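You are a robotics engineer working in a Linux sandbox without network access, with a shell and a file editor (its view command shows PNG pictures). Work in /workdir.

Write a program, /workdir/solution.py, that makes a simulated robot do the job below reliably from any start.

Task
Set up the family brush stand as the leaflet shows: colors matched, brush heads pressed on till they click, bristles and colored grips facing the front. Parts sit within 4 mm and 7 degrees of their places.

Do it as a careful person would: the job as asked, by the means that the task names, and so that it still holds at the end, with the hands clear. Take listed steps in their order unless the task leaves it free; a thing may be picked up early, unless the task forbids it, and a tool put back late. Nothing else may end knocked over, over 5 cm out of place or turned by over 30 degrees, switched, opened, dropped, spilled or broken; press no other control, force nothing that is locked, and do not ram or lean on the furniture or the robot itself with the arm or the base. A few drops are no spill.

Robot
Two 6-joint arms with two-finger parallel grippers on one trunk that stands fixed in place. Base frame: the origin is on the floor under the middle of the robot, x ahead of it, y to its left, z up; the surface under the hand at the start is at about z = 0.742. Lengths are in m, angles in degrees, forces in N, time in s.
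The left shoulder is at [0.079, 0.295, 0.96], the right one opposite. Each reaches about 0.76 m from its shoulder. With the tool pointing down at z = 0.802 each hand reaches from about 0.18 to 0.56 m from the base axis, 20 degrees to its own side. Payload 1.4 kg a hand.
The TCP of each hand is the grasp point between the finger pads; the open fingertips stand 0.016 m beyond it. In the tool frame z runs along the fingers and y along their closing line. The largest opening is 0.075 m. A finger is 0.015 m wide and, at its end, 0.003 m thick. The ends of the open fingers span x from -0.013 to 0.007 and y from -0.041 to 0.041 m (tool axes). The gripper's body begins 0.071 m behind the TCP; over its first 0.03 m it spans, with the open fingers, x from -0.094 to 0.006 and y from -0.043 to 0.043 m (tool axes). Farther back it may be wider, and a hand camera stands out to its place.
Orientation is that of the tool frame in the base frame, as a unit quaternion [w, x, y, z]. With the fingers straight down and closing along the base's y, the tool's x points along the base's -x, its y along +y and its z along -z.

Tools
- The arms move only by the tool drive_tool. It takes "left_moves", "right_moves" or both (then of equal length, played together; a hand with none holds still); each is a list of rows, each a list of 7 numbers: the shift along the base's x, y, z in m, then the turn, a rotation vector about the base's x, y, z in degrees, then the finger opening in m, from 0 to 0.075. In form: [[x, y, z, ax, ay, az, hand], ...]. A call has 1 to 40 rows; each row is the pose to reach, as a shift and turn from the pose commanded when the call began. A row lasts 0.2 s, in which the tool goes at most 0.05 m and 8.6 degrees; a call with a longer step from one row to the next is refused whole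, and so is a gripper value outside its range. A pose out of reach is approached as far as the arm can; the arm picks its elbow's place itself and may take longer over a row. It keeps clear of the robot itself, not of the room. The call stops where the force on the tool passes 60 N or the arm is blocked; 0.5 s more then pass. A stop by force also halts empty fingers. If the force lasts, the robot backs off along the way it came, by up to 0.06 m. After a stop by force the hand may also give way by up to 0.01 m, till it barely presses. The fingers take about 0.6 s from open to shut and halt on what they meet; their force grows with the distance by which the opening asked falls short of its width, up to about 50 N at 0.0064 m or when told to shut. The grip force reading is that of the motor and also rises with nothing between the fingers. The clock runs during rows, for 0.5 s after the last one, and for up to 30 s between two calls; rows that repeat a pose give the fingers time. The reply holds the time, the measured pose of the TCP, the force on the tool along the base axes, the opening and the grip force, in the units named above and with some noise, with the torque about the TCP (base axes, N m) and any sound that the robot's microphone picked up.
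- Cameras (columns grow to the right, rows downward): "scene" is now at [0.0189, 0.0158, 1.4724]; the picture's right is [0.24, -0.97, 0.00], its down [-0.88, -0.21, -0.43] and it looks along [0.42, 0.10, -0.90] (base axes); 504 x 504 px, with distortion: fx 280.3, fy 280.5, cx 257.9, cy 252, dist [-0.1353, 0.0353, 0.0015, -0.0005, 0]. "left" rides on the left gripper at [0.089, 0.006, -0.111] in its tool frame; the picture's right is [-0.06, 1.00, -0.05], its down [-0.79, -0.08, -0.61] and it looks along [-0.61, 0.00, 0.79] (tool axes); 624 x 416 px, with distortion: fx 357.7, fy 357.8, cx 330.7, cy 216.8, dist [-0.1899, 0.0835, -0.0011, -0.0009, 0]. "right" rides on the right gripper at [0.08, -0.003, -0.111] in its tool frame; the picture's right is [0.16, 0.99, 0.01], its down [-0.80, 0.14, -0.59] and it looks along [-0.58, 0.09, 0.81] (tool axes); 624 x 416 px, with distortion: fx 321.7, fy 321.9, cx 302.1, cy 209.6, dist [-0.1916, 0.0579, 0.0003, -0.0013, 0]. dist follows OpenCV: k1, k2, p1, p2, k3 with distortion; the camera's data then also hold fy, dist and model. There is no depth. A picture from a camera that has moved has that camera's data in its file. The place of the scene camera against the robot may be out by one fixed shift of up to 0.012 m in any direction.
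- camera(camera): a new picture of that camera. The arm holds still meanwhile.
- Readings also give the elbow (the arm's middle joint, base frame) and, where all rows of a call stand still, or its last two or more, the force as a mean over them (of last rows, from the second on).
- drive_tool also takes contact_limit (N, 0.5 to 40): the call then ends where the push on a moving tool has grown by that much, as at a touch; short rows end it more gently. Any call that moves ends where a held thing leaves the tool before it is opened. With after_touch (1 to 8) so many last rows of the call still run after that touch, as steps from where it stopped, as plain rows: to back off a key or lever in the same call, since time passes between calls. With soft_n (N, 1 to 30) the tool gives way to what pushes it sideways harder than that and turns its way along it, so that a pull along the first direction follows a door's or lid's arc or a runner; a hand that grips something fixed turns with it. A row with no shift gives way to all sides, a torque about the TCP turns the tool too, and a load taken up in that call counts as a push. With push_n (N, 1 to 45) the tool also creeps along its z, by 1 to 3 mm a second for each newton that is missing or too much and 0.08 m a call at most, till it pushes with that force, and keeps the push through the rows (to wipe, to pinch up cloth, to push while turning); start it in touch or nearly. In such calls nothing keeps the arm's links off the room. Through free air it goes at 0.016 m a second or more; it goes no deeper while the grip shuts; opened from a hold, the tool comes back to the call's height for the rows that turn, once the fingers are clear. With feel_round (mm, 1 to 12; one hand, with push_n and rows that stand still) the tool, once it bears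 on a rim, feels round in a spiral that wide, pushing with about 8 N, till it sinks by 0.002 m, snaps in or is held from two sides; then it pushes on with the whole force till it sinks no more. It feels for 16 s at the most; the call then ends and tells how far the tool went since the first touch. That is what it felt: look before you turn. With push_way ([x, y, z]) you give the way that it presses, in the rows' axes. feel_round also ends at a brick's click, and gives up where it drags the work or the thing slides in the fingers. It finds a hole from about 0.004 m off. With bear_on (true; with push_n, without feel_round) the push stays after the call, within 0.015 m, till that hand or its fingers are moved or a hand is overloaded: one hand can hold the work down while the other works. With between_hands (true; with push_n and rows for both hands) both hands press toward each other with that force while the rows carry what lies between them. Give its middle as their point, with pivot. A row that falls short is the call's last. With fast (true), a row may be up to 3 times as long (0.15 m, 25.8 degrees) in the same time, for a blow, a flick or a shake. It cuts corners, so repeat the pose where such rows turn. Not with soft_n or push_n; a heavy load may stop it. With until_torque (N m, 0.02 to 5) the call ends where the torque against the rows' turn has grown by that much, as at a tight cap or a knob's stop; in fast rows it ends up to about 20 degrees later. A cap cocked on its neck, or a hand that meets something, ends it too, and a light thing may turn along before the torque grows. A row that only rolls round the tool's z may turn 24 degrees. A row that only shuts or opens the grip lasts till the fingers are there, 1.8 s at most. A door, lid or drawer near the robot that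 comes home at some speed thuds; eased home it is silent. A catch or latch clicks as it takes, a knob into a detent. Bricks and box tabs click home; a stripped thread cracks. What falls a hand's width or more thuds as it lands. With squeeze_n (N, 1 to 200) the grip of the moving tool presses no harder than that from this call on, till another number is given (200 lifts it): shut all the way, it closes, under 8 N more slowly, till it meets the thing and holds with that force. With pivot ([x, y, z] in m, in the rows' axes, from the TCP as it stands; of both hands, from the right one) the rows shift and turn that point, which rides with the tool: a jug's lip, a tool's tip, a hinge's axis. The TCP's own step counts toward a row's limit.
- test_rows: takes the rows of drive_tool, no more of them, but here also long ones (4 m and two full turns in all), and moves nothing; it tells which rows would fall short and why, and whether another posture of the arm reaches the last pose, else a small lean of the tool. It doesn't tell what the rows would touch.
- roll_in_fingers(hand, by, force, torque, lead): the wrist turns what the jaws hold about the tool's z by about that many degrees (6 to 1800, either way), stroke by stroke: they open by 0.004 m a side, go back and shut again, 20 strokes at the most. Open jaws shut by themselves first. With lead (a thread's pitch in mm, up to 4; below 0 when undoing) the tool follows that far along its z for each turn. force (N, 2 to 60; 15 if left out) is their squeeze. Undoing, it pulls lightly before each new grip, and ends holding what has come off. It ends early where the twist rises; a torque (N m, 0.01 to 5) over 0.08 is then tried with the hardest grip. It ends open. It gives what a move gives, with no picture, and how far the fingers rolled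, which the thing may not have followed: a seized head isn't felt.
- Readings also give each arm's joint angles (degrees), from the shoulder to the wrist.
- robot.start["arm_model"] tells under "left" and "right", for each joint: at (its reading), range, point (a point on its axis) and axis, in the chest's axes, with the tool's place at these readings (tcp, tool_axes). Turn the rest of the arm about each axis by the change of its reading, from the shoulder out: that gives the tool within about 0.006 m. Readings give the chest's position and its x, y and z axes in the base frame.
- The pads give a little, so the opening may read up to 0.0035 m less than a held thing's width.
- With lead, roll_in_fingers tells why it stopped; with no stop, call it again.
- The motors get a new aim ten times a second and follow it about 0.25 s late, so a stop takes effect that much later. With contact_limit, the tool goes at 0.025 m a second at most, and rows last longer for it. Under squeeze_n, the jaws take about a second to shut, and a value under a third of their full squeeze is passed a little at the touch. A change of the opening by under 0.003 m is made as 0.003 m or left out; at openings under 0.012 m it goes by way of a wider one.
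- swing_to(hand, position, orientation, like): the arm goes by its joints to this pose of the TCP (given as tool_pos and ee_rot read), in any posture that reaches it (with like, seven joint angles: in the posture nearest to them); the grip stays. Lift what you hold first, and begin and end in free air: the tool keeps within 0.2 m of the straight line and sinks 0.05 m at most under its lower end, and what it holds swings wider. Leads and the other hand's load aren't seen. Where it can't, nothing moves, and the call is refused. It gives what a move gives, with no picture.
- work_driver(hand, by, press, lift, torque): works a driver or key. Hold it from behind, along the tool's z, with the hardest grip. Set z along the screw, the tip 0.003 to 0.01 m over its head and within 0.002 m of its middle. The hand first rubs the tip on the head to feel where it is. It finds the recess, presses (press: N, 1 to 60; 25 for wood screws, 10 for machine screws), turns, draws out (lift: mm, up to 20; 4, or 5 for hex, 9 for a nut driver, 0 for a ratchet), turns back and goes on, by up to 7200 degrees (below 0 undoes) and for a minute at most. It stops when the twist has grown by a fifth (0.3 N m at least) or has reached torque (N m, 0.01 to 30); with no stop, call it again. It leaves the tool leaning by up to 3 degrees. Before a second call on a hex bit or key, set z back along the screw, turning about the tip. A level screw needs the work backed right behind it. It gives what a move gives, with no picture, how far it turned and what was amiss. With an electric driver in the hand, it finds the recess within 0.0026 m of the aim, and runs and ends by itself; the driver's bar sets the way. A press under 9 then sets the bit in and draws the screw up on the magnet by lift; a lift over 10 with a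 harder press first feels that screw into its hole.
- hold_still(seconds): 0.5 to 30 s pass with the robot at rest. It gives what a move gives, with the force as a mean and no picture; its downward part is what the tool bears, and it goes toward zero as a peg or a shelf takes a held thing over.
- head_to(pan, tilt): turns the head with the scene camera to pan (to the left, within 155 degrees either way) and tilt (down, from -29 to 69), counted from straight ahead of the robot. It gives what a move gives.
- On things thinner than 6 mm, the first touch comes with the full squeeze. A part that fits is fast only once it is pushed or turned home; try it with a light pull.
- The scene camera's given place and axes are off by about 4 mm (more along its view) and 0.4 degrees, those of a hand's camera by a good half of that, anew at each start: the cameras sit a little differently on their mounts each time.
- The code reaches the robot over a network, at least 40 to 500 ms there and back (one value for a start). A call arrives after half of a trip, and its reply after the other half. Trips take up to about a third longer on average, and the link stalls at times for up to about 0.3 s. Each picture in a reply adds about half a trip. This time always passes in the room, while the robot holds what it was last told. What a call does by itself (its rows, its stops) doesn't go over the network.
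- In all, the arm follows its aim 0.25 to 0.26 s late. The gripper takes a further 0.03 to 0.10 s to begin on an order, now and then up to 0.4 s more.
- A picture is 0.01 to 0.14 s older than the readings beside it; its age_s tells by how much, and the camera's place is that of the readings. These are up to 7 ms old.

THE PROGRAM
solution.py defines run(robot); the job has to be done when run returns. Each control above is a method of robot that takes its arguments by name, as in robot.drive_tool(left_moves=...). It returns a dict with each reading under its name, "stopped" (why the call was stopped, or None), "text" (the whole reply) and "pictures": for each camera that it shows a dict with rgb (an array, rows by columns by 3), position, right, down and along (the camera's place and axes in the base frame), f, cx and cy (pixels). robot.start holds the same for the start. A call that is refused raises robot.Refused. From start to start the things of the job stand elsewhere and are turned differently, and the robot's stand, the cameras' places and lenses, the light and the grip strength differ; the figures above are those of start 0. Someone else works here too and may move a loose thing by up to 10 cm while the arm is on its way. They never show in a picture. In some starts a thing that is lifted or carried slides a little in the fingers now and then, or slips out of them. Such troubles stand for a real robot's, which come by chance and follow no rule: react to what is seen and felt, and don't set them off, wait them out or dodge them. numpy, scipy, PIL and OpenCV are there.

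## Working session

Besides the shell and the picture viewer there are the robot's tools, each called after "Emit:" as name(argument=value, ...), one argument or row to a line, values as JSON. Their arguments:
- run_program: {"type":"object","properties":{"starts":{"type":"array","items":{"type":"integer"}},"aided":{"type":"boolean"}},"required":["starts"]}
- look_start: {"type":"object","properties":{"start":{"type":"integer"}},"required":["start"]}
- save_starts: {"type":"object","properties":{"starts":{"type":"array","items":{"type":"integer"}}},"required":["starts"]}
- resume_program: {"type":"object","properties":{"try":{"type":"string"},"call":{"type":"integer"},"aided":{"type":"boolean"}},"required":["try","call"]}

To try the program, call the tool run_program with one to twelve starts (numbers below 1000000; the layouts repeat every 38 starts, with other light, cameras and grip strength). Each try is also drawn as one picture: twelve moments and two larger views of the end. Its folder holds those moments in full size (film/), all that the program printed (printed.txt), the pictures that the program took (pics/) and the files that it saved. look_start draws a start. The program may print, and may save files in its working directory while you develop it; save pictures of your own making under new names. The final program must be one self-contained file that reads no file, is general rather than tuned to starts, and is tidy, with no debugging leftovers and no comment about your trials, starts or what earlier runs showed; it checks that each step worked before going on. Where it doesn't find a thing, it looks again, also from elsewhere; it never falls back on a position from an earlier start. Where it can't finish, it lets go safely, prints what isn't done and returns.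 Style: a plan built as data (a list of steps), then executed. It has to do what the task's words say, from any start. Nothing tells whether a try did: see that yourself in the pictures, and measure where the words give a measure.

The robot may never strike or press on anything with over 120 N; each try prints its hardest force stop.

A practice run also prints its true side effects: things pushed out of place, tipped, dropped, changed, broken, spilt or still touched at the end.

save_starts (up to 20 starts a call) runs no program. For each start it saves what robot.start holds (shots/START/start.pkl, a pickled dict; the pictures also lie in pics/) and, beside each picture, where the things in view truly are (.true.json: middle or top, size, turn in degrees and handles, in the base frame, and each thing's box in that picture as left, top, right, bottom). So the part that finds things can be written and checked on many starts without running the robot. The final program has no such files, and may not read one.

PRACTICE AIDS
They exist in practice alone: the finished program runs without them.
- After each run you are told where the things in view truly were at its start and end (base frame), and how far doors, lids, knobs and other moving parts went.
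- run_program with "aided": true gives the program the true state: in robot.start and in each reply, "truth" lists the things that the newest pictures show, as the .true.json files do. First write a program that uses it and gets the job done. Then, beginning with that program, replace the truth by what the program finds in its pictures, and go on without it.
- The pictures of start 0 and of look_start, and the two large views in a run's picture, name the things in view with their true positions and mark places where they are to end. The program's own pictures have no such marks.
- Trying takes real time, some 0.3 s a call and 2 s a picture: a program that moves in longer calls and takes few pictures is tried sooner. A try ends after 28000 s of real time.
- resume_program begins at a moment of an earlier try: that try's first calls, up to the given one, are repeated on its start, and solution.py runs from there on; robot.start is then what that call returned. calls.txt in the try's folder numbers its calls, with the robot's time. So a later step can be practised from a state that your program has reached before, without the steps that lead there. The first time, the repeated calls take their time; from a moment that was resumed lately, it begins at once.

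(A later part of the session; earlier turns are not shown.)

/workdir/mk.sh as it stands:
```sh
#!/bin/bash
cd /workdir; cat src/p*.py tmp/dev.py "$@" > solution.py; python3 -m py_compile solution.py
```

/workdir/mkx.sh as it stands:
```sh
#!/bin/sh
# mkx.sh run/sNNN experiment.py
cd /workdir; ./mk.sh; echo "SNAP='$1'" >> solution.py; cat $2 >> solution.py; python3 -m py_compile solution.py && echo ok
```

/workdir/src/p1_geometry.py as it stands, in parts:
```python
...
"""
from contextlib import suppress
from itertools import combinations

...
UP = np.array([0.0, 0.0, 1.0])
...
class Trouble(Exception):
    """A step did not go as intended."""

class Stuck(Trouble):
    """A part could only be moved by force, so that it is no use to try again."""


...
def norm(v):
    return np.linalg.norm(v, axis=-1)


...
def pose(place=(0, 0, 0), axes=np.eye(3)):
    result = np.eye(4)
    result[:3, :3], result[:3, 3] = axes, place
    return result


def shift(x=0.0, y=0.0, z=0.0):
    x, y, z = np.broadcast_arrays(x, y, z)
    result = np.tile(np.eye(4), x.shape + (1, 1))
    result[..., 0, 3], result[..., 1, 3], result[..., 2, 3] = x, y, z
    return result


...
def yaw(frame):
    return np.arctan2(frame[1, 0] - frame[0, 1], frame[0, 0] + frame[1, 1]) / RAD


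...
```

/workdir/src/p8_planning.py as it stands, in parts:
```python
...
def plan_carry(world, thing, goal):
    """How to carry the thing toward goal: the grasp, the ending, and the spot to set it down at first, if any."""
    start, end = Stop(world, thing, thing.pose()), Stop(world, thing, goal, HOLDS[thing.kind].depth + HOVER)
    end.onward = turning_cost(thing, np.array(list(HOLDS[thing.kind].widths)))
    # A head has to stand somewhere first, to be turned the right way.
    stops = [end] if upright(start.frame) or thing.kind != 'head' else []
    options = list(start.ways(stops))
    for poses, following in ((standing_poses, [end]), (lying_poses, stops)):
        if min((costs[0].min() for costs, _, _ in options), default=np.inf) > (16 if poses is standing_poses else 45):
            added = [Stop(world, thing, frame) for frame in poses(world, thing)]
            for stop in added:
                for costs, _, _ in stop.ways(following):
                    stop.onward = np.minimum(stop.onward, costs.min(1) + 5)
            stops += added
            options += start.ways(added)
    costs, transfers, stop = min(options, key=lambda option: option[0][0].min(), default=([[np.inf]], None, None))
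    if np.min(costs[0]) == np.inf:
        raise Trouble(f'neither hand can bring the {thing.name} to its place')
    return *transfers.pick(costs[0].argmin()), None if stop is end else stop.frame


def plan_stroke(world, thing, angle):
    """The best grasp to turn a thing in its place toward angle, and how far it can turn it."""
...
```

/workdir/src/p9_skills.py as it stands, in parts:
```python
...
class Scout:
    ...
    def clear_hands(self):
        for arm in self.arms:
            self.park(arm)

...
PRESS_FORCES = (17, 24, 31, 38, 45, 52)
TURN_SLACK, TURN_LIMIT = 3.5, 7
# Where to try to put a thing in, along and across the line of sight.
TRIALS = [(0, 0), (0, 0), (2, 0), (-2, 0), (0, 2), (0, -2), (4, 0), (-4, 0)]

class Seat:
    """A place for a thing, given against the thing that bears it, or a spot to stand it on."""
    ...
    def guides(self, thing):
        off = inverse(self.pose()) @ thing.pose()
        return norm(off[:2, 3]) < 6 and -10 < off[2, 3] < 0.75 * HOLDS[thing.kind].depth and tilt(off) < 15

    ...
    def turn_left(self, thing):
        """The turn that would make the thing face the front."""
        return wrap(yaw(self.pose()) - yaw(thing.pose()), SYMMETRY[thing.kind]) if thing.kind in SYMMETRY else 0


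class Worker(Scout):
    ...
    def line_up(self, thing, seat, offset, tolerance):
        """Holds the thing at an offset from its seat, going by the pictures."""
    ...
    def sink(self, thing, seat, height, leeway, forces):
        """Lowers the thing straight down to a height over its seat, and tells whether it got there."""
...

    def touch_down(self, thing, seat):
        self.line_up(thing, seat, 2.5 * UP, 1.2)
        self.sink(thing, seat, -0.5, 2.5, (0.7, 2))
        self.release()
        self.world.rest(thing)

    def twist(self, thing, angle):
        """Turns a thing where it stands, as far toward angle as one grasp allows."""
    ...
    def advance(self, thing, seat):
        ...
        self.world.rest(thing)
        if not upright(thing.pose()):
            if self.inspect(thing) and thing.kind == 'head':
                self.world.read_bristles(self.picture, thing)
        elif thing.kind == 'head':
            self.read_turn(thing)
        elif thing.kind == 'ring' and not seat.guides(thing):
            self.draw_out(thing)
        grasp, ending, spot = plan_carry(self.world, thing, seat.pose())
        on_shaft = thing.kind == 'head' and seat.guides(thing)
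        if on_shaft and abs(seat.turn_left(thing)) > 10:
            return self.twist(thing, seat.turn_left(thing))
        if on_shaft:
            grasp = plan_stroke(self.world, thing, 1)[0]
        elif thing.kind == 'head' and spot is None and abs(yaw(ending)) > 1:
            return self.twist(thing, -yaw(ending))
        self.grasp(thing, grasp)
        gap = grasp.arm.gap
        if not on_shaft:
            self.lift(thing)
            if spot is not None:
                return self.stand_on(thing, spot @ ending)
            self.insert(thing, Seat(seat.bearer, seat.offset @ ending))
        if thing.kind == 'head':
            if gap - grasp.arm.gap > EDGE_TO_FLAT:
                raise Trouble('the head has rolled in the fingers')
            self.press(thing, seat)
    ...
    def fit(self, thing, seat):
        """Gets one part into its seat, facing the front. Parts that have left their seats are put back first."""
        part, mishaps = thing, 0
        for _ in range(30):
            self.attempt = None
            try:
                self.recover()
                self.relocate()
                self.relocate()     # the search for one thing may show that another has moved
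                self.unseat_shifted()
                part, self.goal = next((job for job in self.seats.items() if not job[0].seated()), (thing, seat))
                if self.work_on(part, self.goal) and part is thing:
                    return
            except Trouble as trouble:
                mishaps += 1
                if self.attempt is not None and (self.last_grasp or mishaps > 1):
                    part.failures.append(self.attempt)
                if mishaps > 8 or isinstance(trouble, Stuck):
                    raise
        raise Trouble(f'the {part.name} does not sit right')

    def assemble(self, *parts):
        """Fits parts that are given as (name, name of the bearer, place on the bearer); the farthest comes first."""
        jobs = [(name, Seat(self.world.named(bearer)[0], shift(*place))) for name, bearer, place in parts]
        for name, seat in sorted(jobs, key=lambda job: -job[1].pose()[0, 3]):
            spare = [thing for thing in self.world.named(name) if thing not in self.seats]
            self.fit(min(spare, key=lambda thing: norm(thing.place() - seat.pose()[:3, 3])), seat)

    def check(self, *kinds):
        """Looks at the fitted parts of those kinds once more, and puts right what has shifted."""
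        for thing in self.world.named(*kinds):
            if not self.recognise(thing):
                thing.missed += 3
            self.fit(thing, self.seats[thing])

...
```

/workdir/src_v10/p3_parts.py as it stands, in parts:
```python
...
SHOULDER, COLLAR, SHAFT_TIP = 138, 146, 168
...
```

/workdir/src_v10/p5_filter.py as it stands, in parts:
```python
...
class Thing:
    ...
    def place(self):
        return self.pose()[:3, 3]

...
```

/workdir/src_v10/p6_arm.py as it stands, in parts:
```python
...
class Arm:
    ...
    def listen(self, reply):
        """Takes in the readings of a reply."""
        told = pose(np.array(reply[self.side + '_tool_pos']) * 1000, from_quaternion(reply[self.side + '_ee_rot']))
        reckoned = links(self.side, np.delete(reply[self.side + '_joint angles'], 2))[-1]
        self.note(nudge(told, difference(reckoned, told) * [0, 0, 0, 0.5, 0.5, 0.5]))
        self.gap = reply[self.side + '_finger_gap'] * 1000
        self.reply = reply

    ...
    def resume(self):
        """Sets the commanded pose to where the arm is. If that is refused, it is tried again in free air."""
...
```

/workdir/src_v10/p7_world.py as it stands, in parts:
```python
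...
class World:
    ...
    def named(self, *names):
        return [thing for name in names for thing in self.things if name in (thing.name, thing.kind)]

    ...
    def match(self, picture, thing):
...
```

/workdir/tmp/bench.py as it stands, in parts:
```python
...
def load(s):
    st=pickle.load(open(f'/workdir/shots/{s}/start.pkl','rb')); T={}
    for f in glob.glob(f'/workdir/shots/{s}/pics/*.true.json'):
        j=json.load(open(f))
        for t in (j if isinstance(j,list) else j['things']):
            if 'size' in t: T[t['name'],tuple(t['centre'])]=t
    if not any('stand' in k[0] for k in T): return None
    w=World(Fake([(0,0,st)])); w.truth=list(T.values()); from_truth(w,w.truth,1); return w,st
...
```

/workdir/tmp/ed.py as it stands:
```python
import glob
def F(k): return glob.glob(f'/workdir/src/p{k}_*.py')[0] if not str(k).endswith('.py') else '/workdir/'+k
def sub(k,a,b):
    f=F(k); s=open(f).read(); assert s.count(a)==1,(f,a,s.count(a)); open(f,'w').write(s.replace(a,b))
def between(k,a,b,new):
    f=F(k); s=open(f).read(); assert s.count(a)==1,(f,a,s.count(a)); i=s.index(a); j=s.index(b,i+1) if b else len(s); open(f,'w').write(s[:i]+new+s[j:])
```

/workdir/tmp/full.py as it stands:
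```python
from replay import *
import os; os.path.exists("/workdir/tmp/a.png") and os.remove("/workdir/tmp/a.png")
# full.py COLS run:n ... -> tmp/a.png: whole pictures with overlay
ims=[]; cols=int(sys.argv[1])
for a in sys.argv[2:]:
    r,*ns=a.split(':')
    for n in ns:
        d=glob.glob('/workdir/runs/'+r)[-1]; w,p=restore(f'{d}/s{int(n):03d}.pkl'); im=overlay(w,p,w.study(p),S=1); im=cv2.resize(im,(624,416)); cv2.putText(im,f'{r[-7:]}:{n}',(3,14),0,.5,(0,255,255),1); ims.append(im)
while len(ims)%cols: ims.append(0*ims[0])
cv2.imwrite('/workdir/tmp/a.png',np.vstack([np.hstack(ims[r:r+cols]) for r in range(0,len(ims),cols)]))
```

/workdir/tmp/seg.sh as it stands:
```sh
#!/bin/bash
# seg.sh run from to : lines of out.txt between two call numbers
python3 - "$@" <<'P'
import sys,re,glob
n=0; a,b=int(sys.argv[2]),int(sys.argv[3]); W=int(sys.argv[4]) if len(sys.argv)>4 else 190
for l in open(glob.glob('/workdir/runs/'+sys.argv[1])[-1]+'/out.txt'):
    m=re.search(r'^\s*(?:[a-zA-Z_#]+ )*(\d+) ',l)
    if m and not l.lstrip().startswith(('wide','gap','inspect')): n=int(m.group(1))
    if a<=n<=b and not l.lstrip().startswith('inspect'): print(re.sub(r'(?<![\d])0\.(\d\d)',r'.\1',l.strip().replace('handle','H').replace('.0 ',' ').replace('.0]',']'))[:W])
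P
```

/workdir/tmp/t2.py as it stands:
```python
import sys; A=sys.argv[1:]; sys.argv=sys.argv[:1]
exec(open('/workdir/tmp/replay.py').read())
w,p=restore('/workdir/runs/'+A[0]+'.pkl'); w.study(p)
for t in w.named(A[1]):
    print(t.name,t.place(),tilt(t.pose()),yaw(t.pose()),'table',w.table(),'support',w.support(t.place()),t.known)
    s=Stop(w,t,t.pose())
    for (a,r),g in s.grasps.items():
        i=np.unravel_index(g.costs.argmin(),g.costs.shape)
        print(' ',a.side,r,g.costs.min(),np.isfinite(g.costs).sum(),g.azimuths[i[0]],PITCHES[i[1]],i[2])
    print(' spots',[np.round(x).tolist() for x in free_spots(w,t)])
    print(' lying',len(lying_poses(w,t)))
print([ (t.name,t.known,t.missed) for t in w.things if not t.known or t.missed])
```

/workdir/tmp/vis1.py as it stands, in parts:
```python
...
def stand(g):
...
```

View /workdir/tmp/a.png

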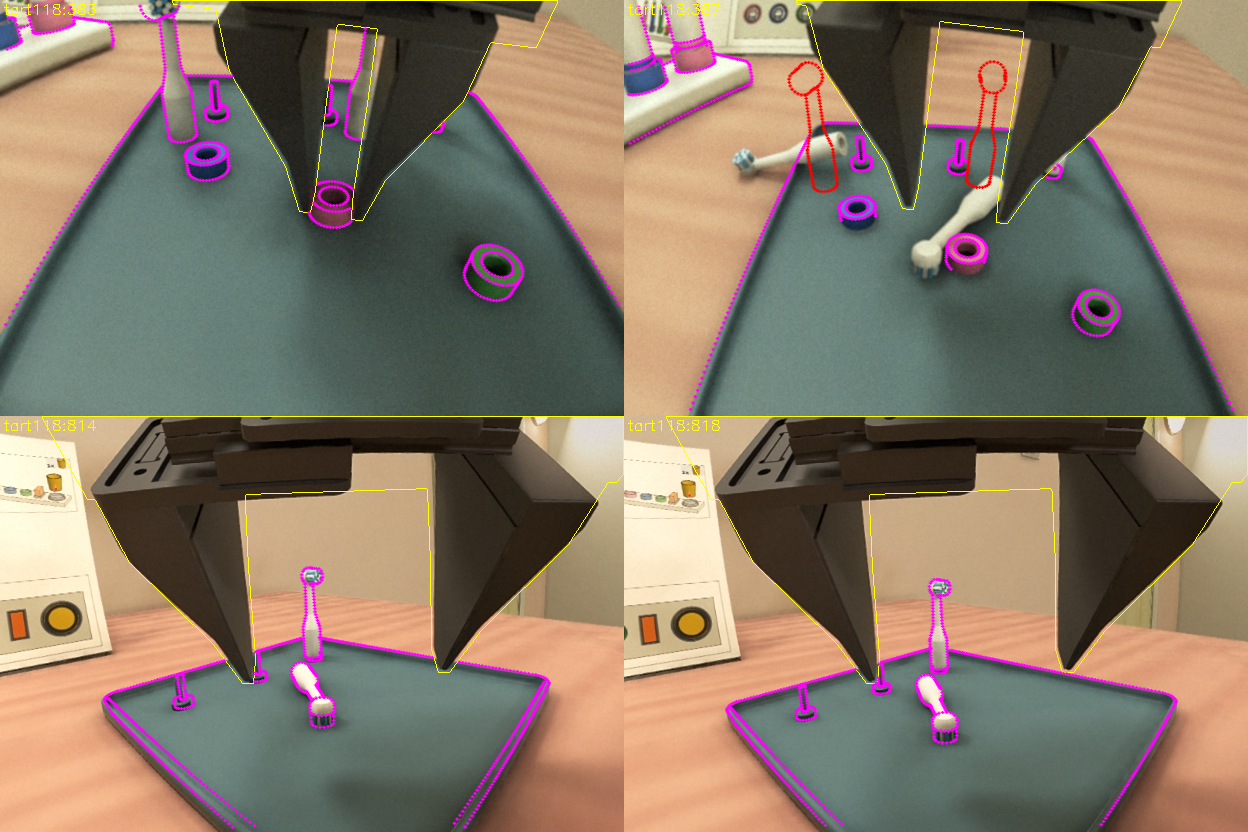

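```bash
cd /workdir; N=40 python3 tmp/ev.py '055_*t81' | sed 's/D:[a-z]*[0-9]* | //g' | cut -c1-500; python3 tmp/t2.py 060_start118/s814 head | cut -c1-400; cat tmp/ev.py
```

```text
== 055_start81
MOVED handle 213-215 [-2. -3. -1.] | MOVED head 313-321 [ 1. -3. -1.] | ## 461 heard: snap | TROUBLE 525 the head is not where it was grasp, grasp, reach, reach, confirm | ## 650 heard: snap | TROUBLE 702 the fingers do not get to the head grasp, grasp, reach, reach | TROUBLE 722 the fingers do not get to the head grasp, grasp, reach, reach | TROUBLE 776 the fingers do not get to the head grasp, grasp, reach, reach | ## 863 heard: snap | D:c919
head [ 576.95 -281.61  750.73] 0.1382592569751301 -80.31363043478339 table 742.7960148350116 support 4.0 True
  left False inf 0 0 0 0
  right False 2.5157386403024806 491 78 25 0
 spots [[395.0, -80.0, 743.0], [365.0, 340.0, 747.0], [380.0, 430.0, 747.0], [470.0, -65.0, 743.0], [620.0, 220.0, 743.0], [365.0, 235.0, 743.0], [380.0, -5.0, 743.0], [545.0, -65.0, 743.0], [635.0, -95.0, 743.0], [440.0, -305.0, 747.0], [635.0, -170.0, 743.0], [425.0, 370.0, 747.0], [545.0, 205.0, 743.0], [590.0, 310.0, 743.0], [425.0, 295.0, 747.0], [425.0, -185.0, 747.0], [470.0, 220.0, 743.0],
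 lying 0
head [ 543.14 -246.68  753.61] 86.8372089739821 -116.35968521897762 table 742.7960148350116 support 4.0 True
  left False inf 0 0 0 0
  left True inf 0 0 0 0
  right False inf 0 0 0 0
  right True inf 0 0 0 0
 spots [[395.0, -95.0, 743.0], [425.0, -260.0, 747.0], [365.0, 340.0, 747.0], [425.0, -185.0, 747.0], [455.0, -65.0, 743.0], [380.0, 430.0, 747.0], [620.0, 220.0, 743.0], [395.0, -20.0, 743.0], [530.0, -65.0, 743.0], [365.0, 235.0, 743.0], [635.0, -95.0, 743.0], [485.0, -305.0, 747.0], [485.0, -215.0, 747.0], [635.0, -170.0, 743.0], [425.0, 370.0, 747.0], [545.0, 205.0, 743.0], [590.0, 310.0, 743.
 lying 45
head [657.24  39.71 913.21] 0.07515079752003112 160.17355251300867 table 742.7960148350116 support 24.0 True
  left False 3.257911399006647 178 174 60 0
  right False 3.622265333433451 135 234 70 0
 spots [[395.0, -80.0, 743.0], [365.0, 340.0, 747.0], [380.0, 430.0, 747.0], [470.0, -65.0, 743.0], [620.0, 220.0, 743.0], [365.0, 235.0, 743.0], [380.0, -5.0, 743.0], [545.0, -65.0, 743.0], [635.0, -95.0, 743.0], [440.0, -305.0, 747.0], [635.0, -170.0, 743.0], [425.0, 370.0, 747.0], [545.0, 205.0, 743.0], [590.0, 310.0, 743.0], [425.0, 295.0, 747.0], [425.0, -185.0, 747.0], [470.0, 220.0, 743.0],
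 lying 0
[]
# ev.py run... : events from out.txt merged with unintended true moves
import sys,pickle,re,glob,numpy as np
for d in sorted(sum([glob.glob('/workdir/runs/'+a) for a in sys.argv[1:]],[])):
    print('==',d[14:]); L=pickle.load(open(d+'/calls.pkl','rb')); last={}; ev=[]
    for n,(name,kw,o) in enumerate(L):
        for t in o.get('truth',[]) if name in('camera','start') else []:
            if 'size' in t and t['name'].split()[-1] in('stand','tray'):
                v=np.r_[np.array(t['centre'][:2])*1000,t['yaw']]; k=t['name'].split()[-2]
                if k in last and np.abs(v-last[k][1]).max()>2.5: ev.append((n,f"MOVED {k} {last[k][0]}-{n} {np.round(v-last[k][1])}")); last[k]=[n,v]
                last.setdefault(k,[n,v])[0]=n
    n=0; done=[]
    for l in open(d+'/out.txt'):
        m=re.search(r'^\s*(?:[a-zA-Z_#]+ )*(\d+) ',l)
        if m and not l.lstrip().startswith(('wide','gap','inspect')): n=int(m.group(1))
        if l.startswith('DONE'): ev.append((n,'D:'+''.join(x[0] for x in l.split(' est')[0].split()[3:])+str(n)))
        elif re.search('TROUBLE|BLOCKED|##|Stopped|Error|may not',l): ev.append((n,re.sub(r"[\[\]']|work_on, |advance, ",'',l.strip().replace("'",''))[:110]))
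    out=[]
    for _,e in sorted(ev,key=lambda x:x[0]):
        if not out or out[-1]!=e: out.append(e)
    print(' | '.join(out[:int(__import__('os').environ.get('N',34))]))
```

```bash
cd /workdir; cat > tmp/t5.py <<'EOF'
import sys,pickle,re,glob,numpy as np
R=[]
for d in sorted(sum([glob.glob('/workdir/runs/'+a) for a in sys.argv[1:]],[])):
    L=pickle.load(open(d+'/calls.pkl','rb')); tr={}
    for n,(name,kw,o) in enumerate(L):
        for t in o.get('truth',[]) if name=='camera' else []:
            if t['name']=='brush head tray': tr[n]=np.r_[np.array(t['centre'][:2])*1000,t['yaw']]
    lines=open(d+'/out.txt').read().splitlines(); cur=None; last=0
    for l in lines:
        m=re.match(r' grasp (\d+) (\w+) ring (\w+) pitch (\d+) z (\d+)',l)
        if m: cur=m.groups()
        elif l.startswith(' grasp'): cur=None
        m=re.match(r'\s+(\d+) [lr] ',l)
        if m: last=int(m.group(1))
        m=re.match(r'\s+gap ([\d.]+) in hand \[(.*)\]',l)
        if m and cur:
            v=[float(x) for x in m.group(2).split()]; ks=[k for k in tr if int(cur[0])<k<=last]
            if len(ks)>1: R.append((d[-3:],int(cur[0]),cur[2][0],int(cur[3]),int(cur[4]),float(m.group(1)),v[2],np.linalg.norm((tr[ks[-2]]-tr[ks[0]])[:2]),np.linalg.norm((tr[ks[-1]]-tr[ks[-2]])[:2]),np.hypot(v[3],v[4])))
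            cur=None
A=np.array([r[3:] for r in R]); print(len(A))
for lo,hi in((-9,-1),(-1,-.5),(-.5,0),(0,.5),(.5,1),(1,1.5),(1.5,9)):
    s=(A[:,3]>=lo)&(A[:,3]<hi)
    if s.any(): print(lo,hi,s.sum(),'approach',A[s,4].mean().round(1),'close',A[s,5].mean().round(1),(A[s,5]>2).mean().round(2),'gap',A[s,2].mean().round(2),'tilt',A[s,6].mean().round(1))
for p in range(0,70,10):
    s=(A[:,0]>=p)&(A[:,0]<p+10)
    if s.any(): print('pitch',p,s.sum(),'dz',A[s,3].mean().round(1),A[s,3].std().round(1),'approach',A[s,4].mean().round(1),'close',A[s,5].mean().round(1),(A[s,5]>2).mean().round(2))
EOF
python3 tmp/t5.py '05[4-7]*' '060*'
```

```text
191
-9 -1 1 approach 0.0 close 0.0 0.0 gap 17.5 tilt 10.8
-1 -0.5 2 approach 0.0 close 0.0 0.0 gap 17.55 tilt 10.8
-0.5 0 3 approach 0.0 close 1.0 0.0 gap 17.57 tilt 4.8
0 0.5 4 approach 0.0 close 1.3 0.25 gap 17.77 tilt 3.2
0.5 1 63 approach 0.0 close 1.5 0.27 gap 17.56 tilt 0.7
1 1.5 81 approach 0.0 close 1.1 0.19 gap 17.54 tilt 0.8
1.5 9 37 approach 0.0 close 0.6 0.11 gap 17.52 tilt 1.1
pitch 0 2 dz 0.0 0.2 approach 0.0 close 1.0 0.0
pitch 10 4 dz 1.1 0.1 approach 0.0 close 1.6 0.25
pitch 20 39 dz 1.2 0.4 approach 0.0 close 1.7 0.33
pitch 30 56 dz 1.3 0.4 approach 0.0 close 1.3 0.27
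pitch 40 78 dz 0.9 0.5 approach 0.0 close 0.8 0.1
pitch 50 12 dz 0.8 0.6 approach 0.0 close 0.2 0.0
```

```bash
cd /workdir; cat > tmp/t6.py <<'EOF'
import sys,pickle,re,glob,numpy as np
for d in sorted(sum([glob.glob('/workdir/runs/'+a) for a in sys.argv[1:]],[])):
    L=pickle.load(open(d+'/calls.pkl','rb')); last=0
    for n,(name,kw,o) in enumerate(L):
        H=[t for t in (o.get('truth',[]) if name=='camera' else []) if t['name']=='brush head']
        if any(t['tilt']>45 for t in H): print(d[14:],last,n,[(np.round(np.array(t['centre'])*1000).tolist(),t['tilt']) for t in H]); break
        if len(H)>=2: last=n
EOF
python3 tmp/t6.py '05[0-7]*' '060*'
```

```text
050_start43 512 516 [([479.0, -5.0, 949.0], 1), ([458.0, -248.0, 754.0], 87), ([441.0, -258.0, 783.0], 0)]
055_start81 502 506 [([478.0, -6.0, 949.0], 0), ([432.0, -245.0, 754.0], 87), ([472.0, -293.0, 757.0], 106)]
056_start101 626 630 [([598.0, 163.0, 941.0], 1), ([422.0, -113.0, 745.0], 87), ([519.0, -279.0, 775.0], 0)]
060_start118 383 387 [([545.0, -122.0, 753.0], 108), ([512.0, -231.0, 749.0], 87), ([577.0, -283.0, 782.0], 0)]
```

```bash
cd /workdir; tmp/seg.sh '050_*t43' 500 518 170 | head -14; tmp/seg.sh '055_*t81' 490 508 170 | head -14; tmp/seg.sh '056_*t101' 612 632 170 | head -14; python3 tmp/full.py 2 055_start81:502 055_start81:506 056_start101:626 056_start101:630 2>&1 | tail -1
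```

```text
501 r head(114,.87,1.27,4) [7.7 2.8 2.3 -0.7]
503 r head(142,.84,1.11,3) [7.7 2.8 2.4 -0.6]
506 r head(51,.43,.66,6) [5.7 2.3 2.7 0.4]
gap 13 in hand [-0.2 2 0.7 -1.6 0.2 0.3]
wide head .82,4->1.33 [-0.2 1.5 -1.9 -8.2 -2.1 0.7]
508 r head(64,.53,.80,16) [5.2 -2.3 1.2 -0.4]
510 r head!(63,.41,.93,5) [9.5 -1.7 1.2 1.3]
512 r head(63,.51,.90,6) [9.4 -1.5 1.6 -0]
516 r head!(54,.06,-.01,14) [-18.2 39.5 32 -18.9]
490 r head(57,.54,.81,2) [4.6 1.1 1.8 -0.7]
wide head .88,1->1.47 [-0 0.5 0.8 -8.6 -1.3 1.1]
492 r head(57,.56,.91,13) [6.4 -2.9 0.5 -1.1]
500 r head(56,.52,1.06,2) [6.3 -3.2 1.5 -0.9]
502 r head!(42,.31,.74,1) [6 -3 1 -0.9]
506 r head!(72,.24,.07,1) head!(48,.50,1.05,39) [1.4 31.6 31.6 25]
614 r head(68,.88,.81,3) [-8.9 -6.7 6.7 -0.9]
gap 13.2 in hand [0.2 1.6 -0.7 -5.6 0.5 -0.3]
616 r head(68,.79,.97,0) [-8.6 -6.4 7.4 -0.9]
stand_on 616 head [425 -155 745]
618 r head(70,.87,.97,0) [-6.1 -0.8 7.5 -0.1]
620 r head(70,.86,.94,1) [-6.1 -1.6 7.6 0]
624 r head(70,.80,.91,1) [-6 -1.5 7 0.1]
626 r head(70,.80,.90,0) [-6.2 -1.7 7.2 0.1]
630 r head!(97,.08,.20,6) [2.6 -40.4 37.1 18]
FileNotFoundError: [Errno 2] No such file or directory: '/workdir/runs/055_start81/s502.pkl'
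```

```bash
cd /workdir/tmp; cat > e.py <<'EOF'
from ed import *
sub('1','''class Stuck(Trouble):''','''class HemmedIn(Trouble):
    """No hand can take a part to its place as things stand."""


class Stuck(Trouble):''')
sub('8',"raise Trouble(f'neither hand can bring","raise HemmedIn(f'neither hand can bring")
sub('9',"""    def touch_down(self, thing, seat):
        self.line_up(thing, seat, 2.5 * UP, 1.2)
        self.sink(thing, seat, -0.5, 2.5, (0.7, 2))
""","""    def touch_down(self, thing, seat):
        \"\"\"Sets the held thing down. A ring is let go just short of that, or the fingers would drag the tray.\"\"\"
        self.line_up(thing, seat, 2.5 * UP, 1.2)
        if thing.kind != 'ring':
            self.sink(thing, seat, -0.5, 2.5, (0.7, 2))
""")
sub('9',"""        grasp, ending, spot = plan_carry(self.world, thing, seat.pose())
        on_shaft = thing.kind == 'head' and seat.guides(thing)
        if on_shaft and abs(seat.turn_left(thing)) > 10:
            return self.twist(thing, seat.turn_left(thing))
        if on_shaft:
            grasp = plan_stroke(self.world, thing, 1)[0]
        elif thing.kind == 'head' and spot is None and abs(yaw(ending)) > 1:
            return self.twist(thing, -yaw(ending))
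""","""        on_shaft = thing.kind == 'head' and seat.guides(thing)
        if on_shaft:
            if abs(seat.turn_left(thing)) > 10:
                return self.twist(thing, seat.turn_left(thing))
            grasp = plan_stroke(self.world, thing, 1)[0]
        else:
            grasp, ending, spot = plan_carry(self.world, thing, seat.pose())
            if thing.kind == 'head' and spot is None and abs(yaw(ending)) > 1:
                return self.twist(thing, -yaw(ending))
""")
sub('9',"""                if mishaps > 8 or isinstance(trouble, Stuck):
""","""                if mishaps > 8 or isinstance(trouble, (HemmedIn, Stuck)):
""")
between('9',"    def assemble(self, *parts):","    def check(self, *kinds):",'''    def parts_for(self, name, seat):
        """The part that already belongs to the seat, or else all those of that name that have no seat yet."""
        parts = self.world.named(name)
        return [p for p in parts if self.seats.get(p) is seat] or [p for p in parts if p not in self.seats]

    def assemble(self, *parts):
        """Fits parts that are given as (name, name of the bearer, place on the bearer).

        The farthest place comes first. A part that is hemmed in waits for the others, which may be in its way.
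        """
        jobs = {Seat(self.world.named(bearer)[0], shift(*place)): name for name, bearer, place in parts}
        put_off = Counter()
        while jobs:
            ranks = {(thing, seat): (put_off[thing], -seat.pose()[0, 3], norm(thing.place() - seat.pose()[:3, 3]))
                     for seat, name in jobs.items() for thing in self.parts_for(name, seat)}
            thing, seat = min(ranks, key=ranks.get)
            try:
                self.fit(thing, seat)
                del jobs[seat]
            except HemmedIn:
                put_off[thing] += 1
                if put_off[thing] > 4:
                    raise

''')
sub('1',"from contextlib import suppress\n","from collections import Counter\nfrom contextlib import suppress\n")
EOF
python3 e.py; cd ..; awk 'length>120' src/*.py; tmp/seg.sh '060_*t126' 660 790 230 | grep -v inspect | head -60
```

```text
664 l head(98,.69,.50,2) [-5.4 1.7 2 -0.5]
gap 13.6 in hand [1.3 -0.5 0.7 2.4 -1.3 0.3]
666 l head(101,.70,.57,2) [-4.4 2.2 2.2 -0.4]
insert 666 head ending 0,0
668 l blueH(33,.85,.82,1) head(101,.61,.46,1) [-4 4 2.6 -0.2] [-5.4 4.4 3 0.1] est[0.3 5.1 53.4 -0.1 -0.2 0.2] true[-1.1 5.5 54 -1] tilt 0,0
670 l blueH(86,.77,.94,1) head(102,.53,.44,4) [-4.2 3.6 2.5 0.2] [-5.4 4.2 3 0] est[1 3.9 24.8 -0 -0.1 0.6] true[-0.1 4.5 25 -1] tilt 1,0
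wide head .90,2->1.25 [0.2 0.5 -0.2 -0.2 -0.1 -0]
675 l blueH(88,.73,.92,1) head(102,.73,.52,1) [-4.4 3.6 3.4 -0.5] [-5.4 4.2 3 0] est[0.9 1.6 25.7 -0.6 -0.2 -0] true[-0.1 2.5 25 -1] tilt 1,0
wide head .90,12->1.59 [-0.1 0.1 -6.2 5 -0.8 -0.3]
678 l blueH(87,.75,.87,3) head(76,.89,.70,5) [-7.5 5.5 3.6 0.4] [-5.4 4.4 3 0] est[0.8 -0.3 26.1 -3.1 -6.5 -0.1] true[-1.1 0.5 25 -2] tilt 1,0
688 l blueH(85,.71,.83,1) head(79,.81,.69,3) [-7.4 4.5 3.9 -0.5] [-5.4 4.4 3 0.1] est[1.5 -0.2 15.4 -2.8 -5.9 -0.1] true[-0.1 1.5 14 -1] tilt 1,0
wide pink H 1.38,0->1.74 [0.1 -0 -2.2 -0.4 7.5 -1.8]
691 l blueH(86,.67,.83,1) head(73,.77,.41,4) [-6.8 4.7 3 -0.5] [-4.4 4.5 3 1.1] est[1.4 -0.8 6.8 -0.8 0.1 -0.1] true[3.9 -0.5 6 0] tilt 6,0
693 l blueH(74,.64,.82,6) head(75,.79,.57,2) [-7.2 4.7 3.1 -0.5] [-5.3 4.5 3 1.1] est[2.1 -0.8 5.4 -0.9 -0.4 -0.1] true[3.9 -0.5 5 0] tilt 6,1
695 l blueH(76,.72,.86,5) head(75,.80,.55,1) [-7.1 4.6 3.3 -0.6] [-5.2 4.4 3 1.2] est[2.2 -0.9 5.1 -1 -0.5 -0.1] true[3.9 -0.5 4 0] tilt 5,1
697 l blueH(81,.69,.84,3) head(73,.79,.51,1) [-7 4.6 3.2 -0.5] [-5.1 4.4 2.9 1.2] est[2.1 -0.8 5 -0.9 -0.4 -0.1] true[3.9 -0.5 4 0] tilt 5,1
699 l blueH(78,.71,.86,7) head(75,.80,.59,8) [-6.6 4.9 2.5 -0.5] [-5.9 4.5 2.9 1.3] est[2.2 -0.5 4.3 -0.8 -0.1 -0] true[2.9 -0.5 4 0] tilt 5,1
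## stopped 700 stopped in row 19 (left hand): the arm was blocked; the commanded pose is now the measured one
702 l blueH(89,.76,.88,3) head(74,.78,.54,1) [-6.5 4.6 3.1 -0.4] [-4.9 4.4 2.9 1.3] est[1.3 -0.7 4.4 -0.8 -0.1 0] true[2.9 -0.5 4 0] tilt 5,1
TROUBLE 702 the head does not click ['work_on', 'advance', 'press']
706 l blueH(65,.72,.77,2) head(157,.73,.66,6) [-6.1 4.9 3.7 -0.2] [-3.9 4.5 2.9 1.3] est[-1.1 0.1 5 0.1 1.2 0.2] true[1.9 -0.5 4 0] tilt 4,0
709 l head(143,.73,.78,8) [-4.6 4.3 3.3 -0.2]
711 l head(118,.73,1.04,4) [-5.2 4.4 3.4 -0.8]
713 l head(112,.81,1.00,2) [-5.4 4.7 3.7 0]
grasp 713 head left pitch 45 z 21 q [21.3 40.6 64.9 31.5 94 3.9] doubt 0.9
716 l head(149,.74,.68,2) [-5.3 4.5 3.4 0.1]
718 l head(174,.75,.69,0) [-5.3 4.5 3.4 0.1]
720 l head(191,.83,.60,2) [-5.3 4.4 3.4 0.1]
wide pink ring 1.32,1->1.79 [-0.7 -0.3 0.6 -0.1 0.1 -0]
wide head 1.00,3->1.62 [0.1 0 -1.9 3.5 -0 -0.1]
724 l head(82,.87,.76,2) [-7.3 3.4 3 1.2]
gap 13.6 in hand [0.4 -0.1 0.3 0.4 -7.7 0.7]
wide green ring 1.03,28->2.01 [1.4 -0.1 -1.4 -0 1.5 -0.6]
727 l head(98,.80,.57,1) [-8.4 6.4 3.3 0.9]
729 l head(99,.73,.52,3) [-8.3 5.1 3.1 1.1]
731 l head(96,.61,.47,9) [-7.6 5 2.4 1.1]
733 l head(96,.67,.50,4) [-6.6 5.5 2.3 1.2]
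735 l head(96,.68,.47,2) [-6.9 4.4 2.3 2.2]
## stopped 736 stopped in row 18 (left hand): the arm was blocked; the commanded pose is now the measured one
wide head 1.08,4->1.63 [-0.1 -0.1 -7.5 7.5 -0.2 -0.5]
738 l head(74,.77,.85,9) [-8.8 6.2 3.9 1.9]
TROUBLE 738 the head does not click ['work_on', 'advance', 'press']
wide pink ring 1.23,0->1.68 [2.3 -0 1.1 -0.1 -1.2 0.3]
742 l head!(150,.69,.55,2) [-7.9 4.6 3 1.9]
745 l head(116,.71,.74,3) [-6.8 5.1 2.1 1.6]
747 l head(142,.66,.67,22) [-6.6 4.7 2.1 -1.1]
749 l head!(115,.43,.64,5) [-6.8 4.8 2.2 -1.1]
751 l head(114,.58,.90,8) [-5.9 4 2.1 -4.1]
754 l head(134,.52,.80,3) [-6.1 4.6 3.2 1.4]
757 l head(113,.75,1.02,8) [-6.2 4.5 3.3 1.1]
grasp 757 head right pitch 75 z 16 q [27.7 52 70 -13.9 54.9 -8.1] doubt 0.9
761 r head!(140,.60,.44,2) [-6.2 4.5 3.3 1.1]
763 r head!(159,.66,.48,4) [-6.1 4.6 3.3 1.1]
765 r head!(168,.59,.53,10) [-6.1 4.6 3.3 1.1]
769 r head(107,.79,.62,2) [-6.4 3.7 2.7 1]
gap 12.7 in hand [-0.2 -0.8 0.9 1.2 0.4 -0.7]
wide blue ring 1.76,33->1.75 [-1.1 -0.3 -0.1 0.1 0.2 0.1]
772 r head(102,.78,.57,0) [-6.6 3.5 2.8 1]
774 r head(103,.79,.56,2) [-6.2 3.5 3 1]
## 775 heard: snap
```

```bash
cd /workdir/tmp; cat > e.py <<'EOF'
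from ed import *
sub('9',"""                if mishaps > 8 or isinstance(trouble, (HemmedIn, Stuck)):
""","""                if mishaps > RETRIES[type(trouble)]:
""")
sub('9',"TURN_SLACK, TURN_LIMIT = 3.5, 7\n","TURN_SLACK, TURN_LIMIT = 3.5, 7\nRETRIES = {Trouble: 8, HemmedIn: 2, Stuck: 0}\n")
sub('9',"put_off[thing] > 4","put_off[thing] > 2")
EOF
python3 e.py; cd ..; cat > tmp/x1.py <<'EOF'
def experiment(robot):
    for a in K.arms: a.listen(robot.start); a.command=a.q.copy(); a.resume()
    K.last_grasp=None
    K.assemble(*[('head', f'{c} handle', (0, 0, COLLAR)) for c in ('blue','green')])
    K.clear_hands()
EOF
./mkx.sh 060_start118/s814 tmp/x1.py
```

```text
ok
```

Emit:
resume_program(
  try="060_start118",
  call=813,
  aided=true,
)

```text
start 118: the program ran to its end; ended at 2318 s after 203 calls; force stops 0; side effects: none; picture: runs/061_start118/film.png
truly, at the start (base frame, m): family brush stand middle [0.559, 0.076, 0.758], turned 160.0 degrees; pink toothbrush handle middle [0.513, 0.289, 0.825], turned 33.0 degrees; pink ring middle [0.423, -0.296, 0.745], turned 20.0 degrees; blue toothbrush handle middle [0.529, 0.408, 0.825], turned 11.0 degrees; blue ring middle [0.511, -0.171, 0.745], turned 54.0 degrees; green toothbrush handle middle [0.521, 0.348, 0.825], turned -19.0 degrees; green ring middle [0.469, -0.29, 0.745], turned 88.0 degrees; floss box middle [0.549, 0.481, 0.76], turned -72.0 degrees; gray drip saucer middle [0.444, -0.237, 0.749], turned -136.0 degrees; yellow rinsing cup middle [0.399, 0.324, 0.781], turned 9.0 degrees; brush head middle [0.534, -0.149, 0.778], turned -65.0 degrees; brush head middle [0.558, -0.236, 0.778], turned -87.0 degrees; brush head middle [0.576, -0.277, 0.782], turned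 -81.0 degrees; handle tray middle [0.457, 0.356, 0.745], turned -97.0 degrees; brush head tray middle [0.504, -0.228, 0.749], turned -81.0 degrees
truly, at the end (base frame, m): family brush stand middle [0.558, 0.075, 0.758], turned 159.0 degrees; pink toothbrush handle middle [0.663, 0.036, 0.845], turned 157.0 degrees; pink ring middle [0.662, 0.036, 0.903], turned -19.0 degrees; blue toothbrush handle middle [0.614, 0.055, 0.845], turned 161.0 degrees; blue ring middle [0.613, 0.055, 0.903], turned 76.0 degrees; green toothbrush handle middle [0.566, 0.072, 0.845], turned 160.0 degrees; green ring middle [0.567, 0.072, 0.903], turned 134.0 degrees; floss box middle [0.521, 0.09, 0.784], turned 160.0 degrees; gray drip saucer middle [0.46, 0.111, 0.769], turned -109.0 degrees; yellow rinsing cup middle [0.46, 0.111, 0.805], turned -22.0 degrees; brush head middle [0.663, 0.037, 0.944], turned 160.0 degrees; brush head middle [0.567, 0.073, 0.944], turned 159.0 degrees; brush head middle [0.614, 0.056, 0.944], turned 162.0 degrees; handle tray middle [0.456, 0.356, 0.745], turned -97.0 degrees; brush head tray middle [0.506, -0.236, 0.749], turned -80.0 degrees
```

```bash
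cd /workdir; ./mk.sh; rm -rf src_v10; cp -r src src_v10; find runs/057* runs/058* runs/059* runs/061* -name 's[0-9]*.pkl' -delete; grep -c SNAP= solution.py
```

```text
0
```

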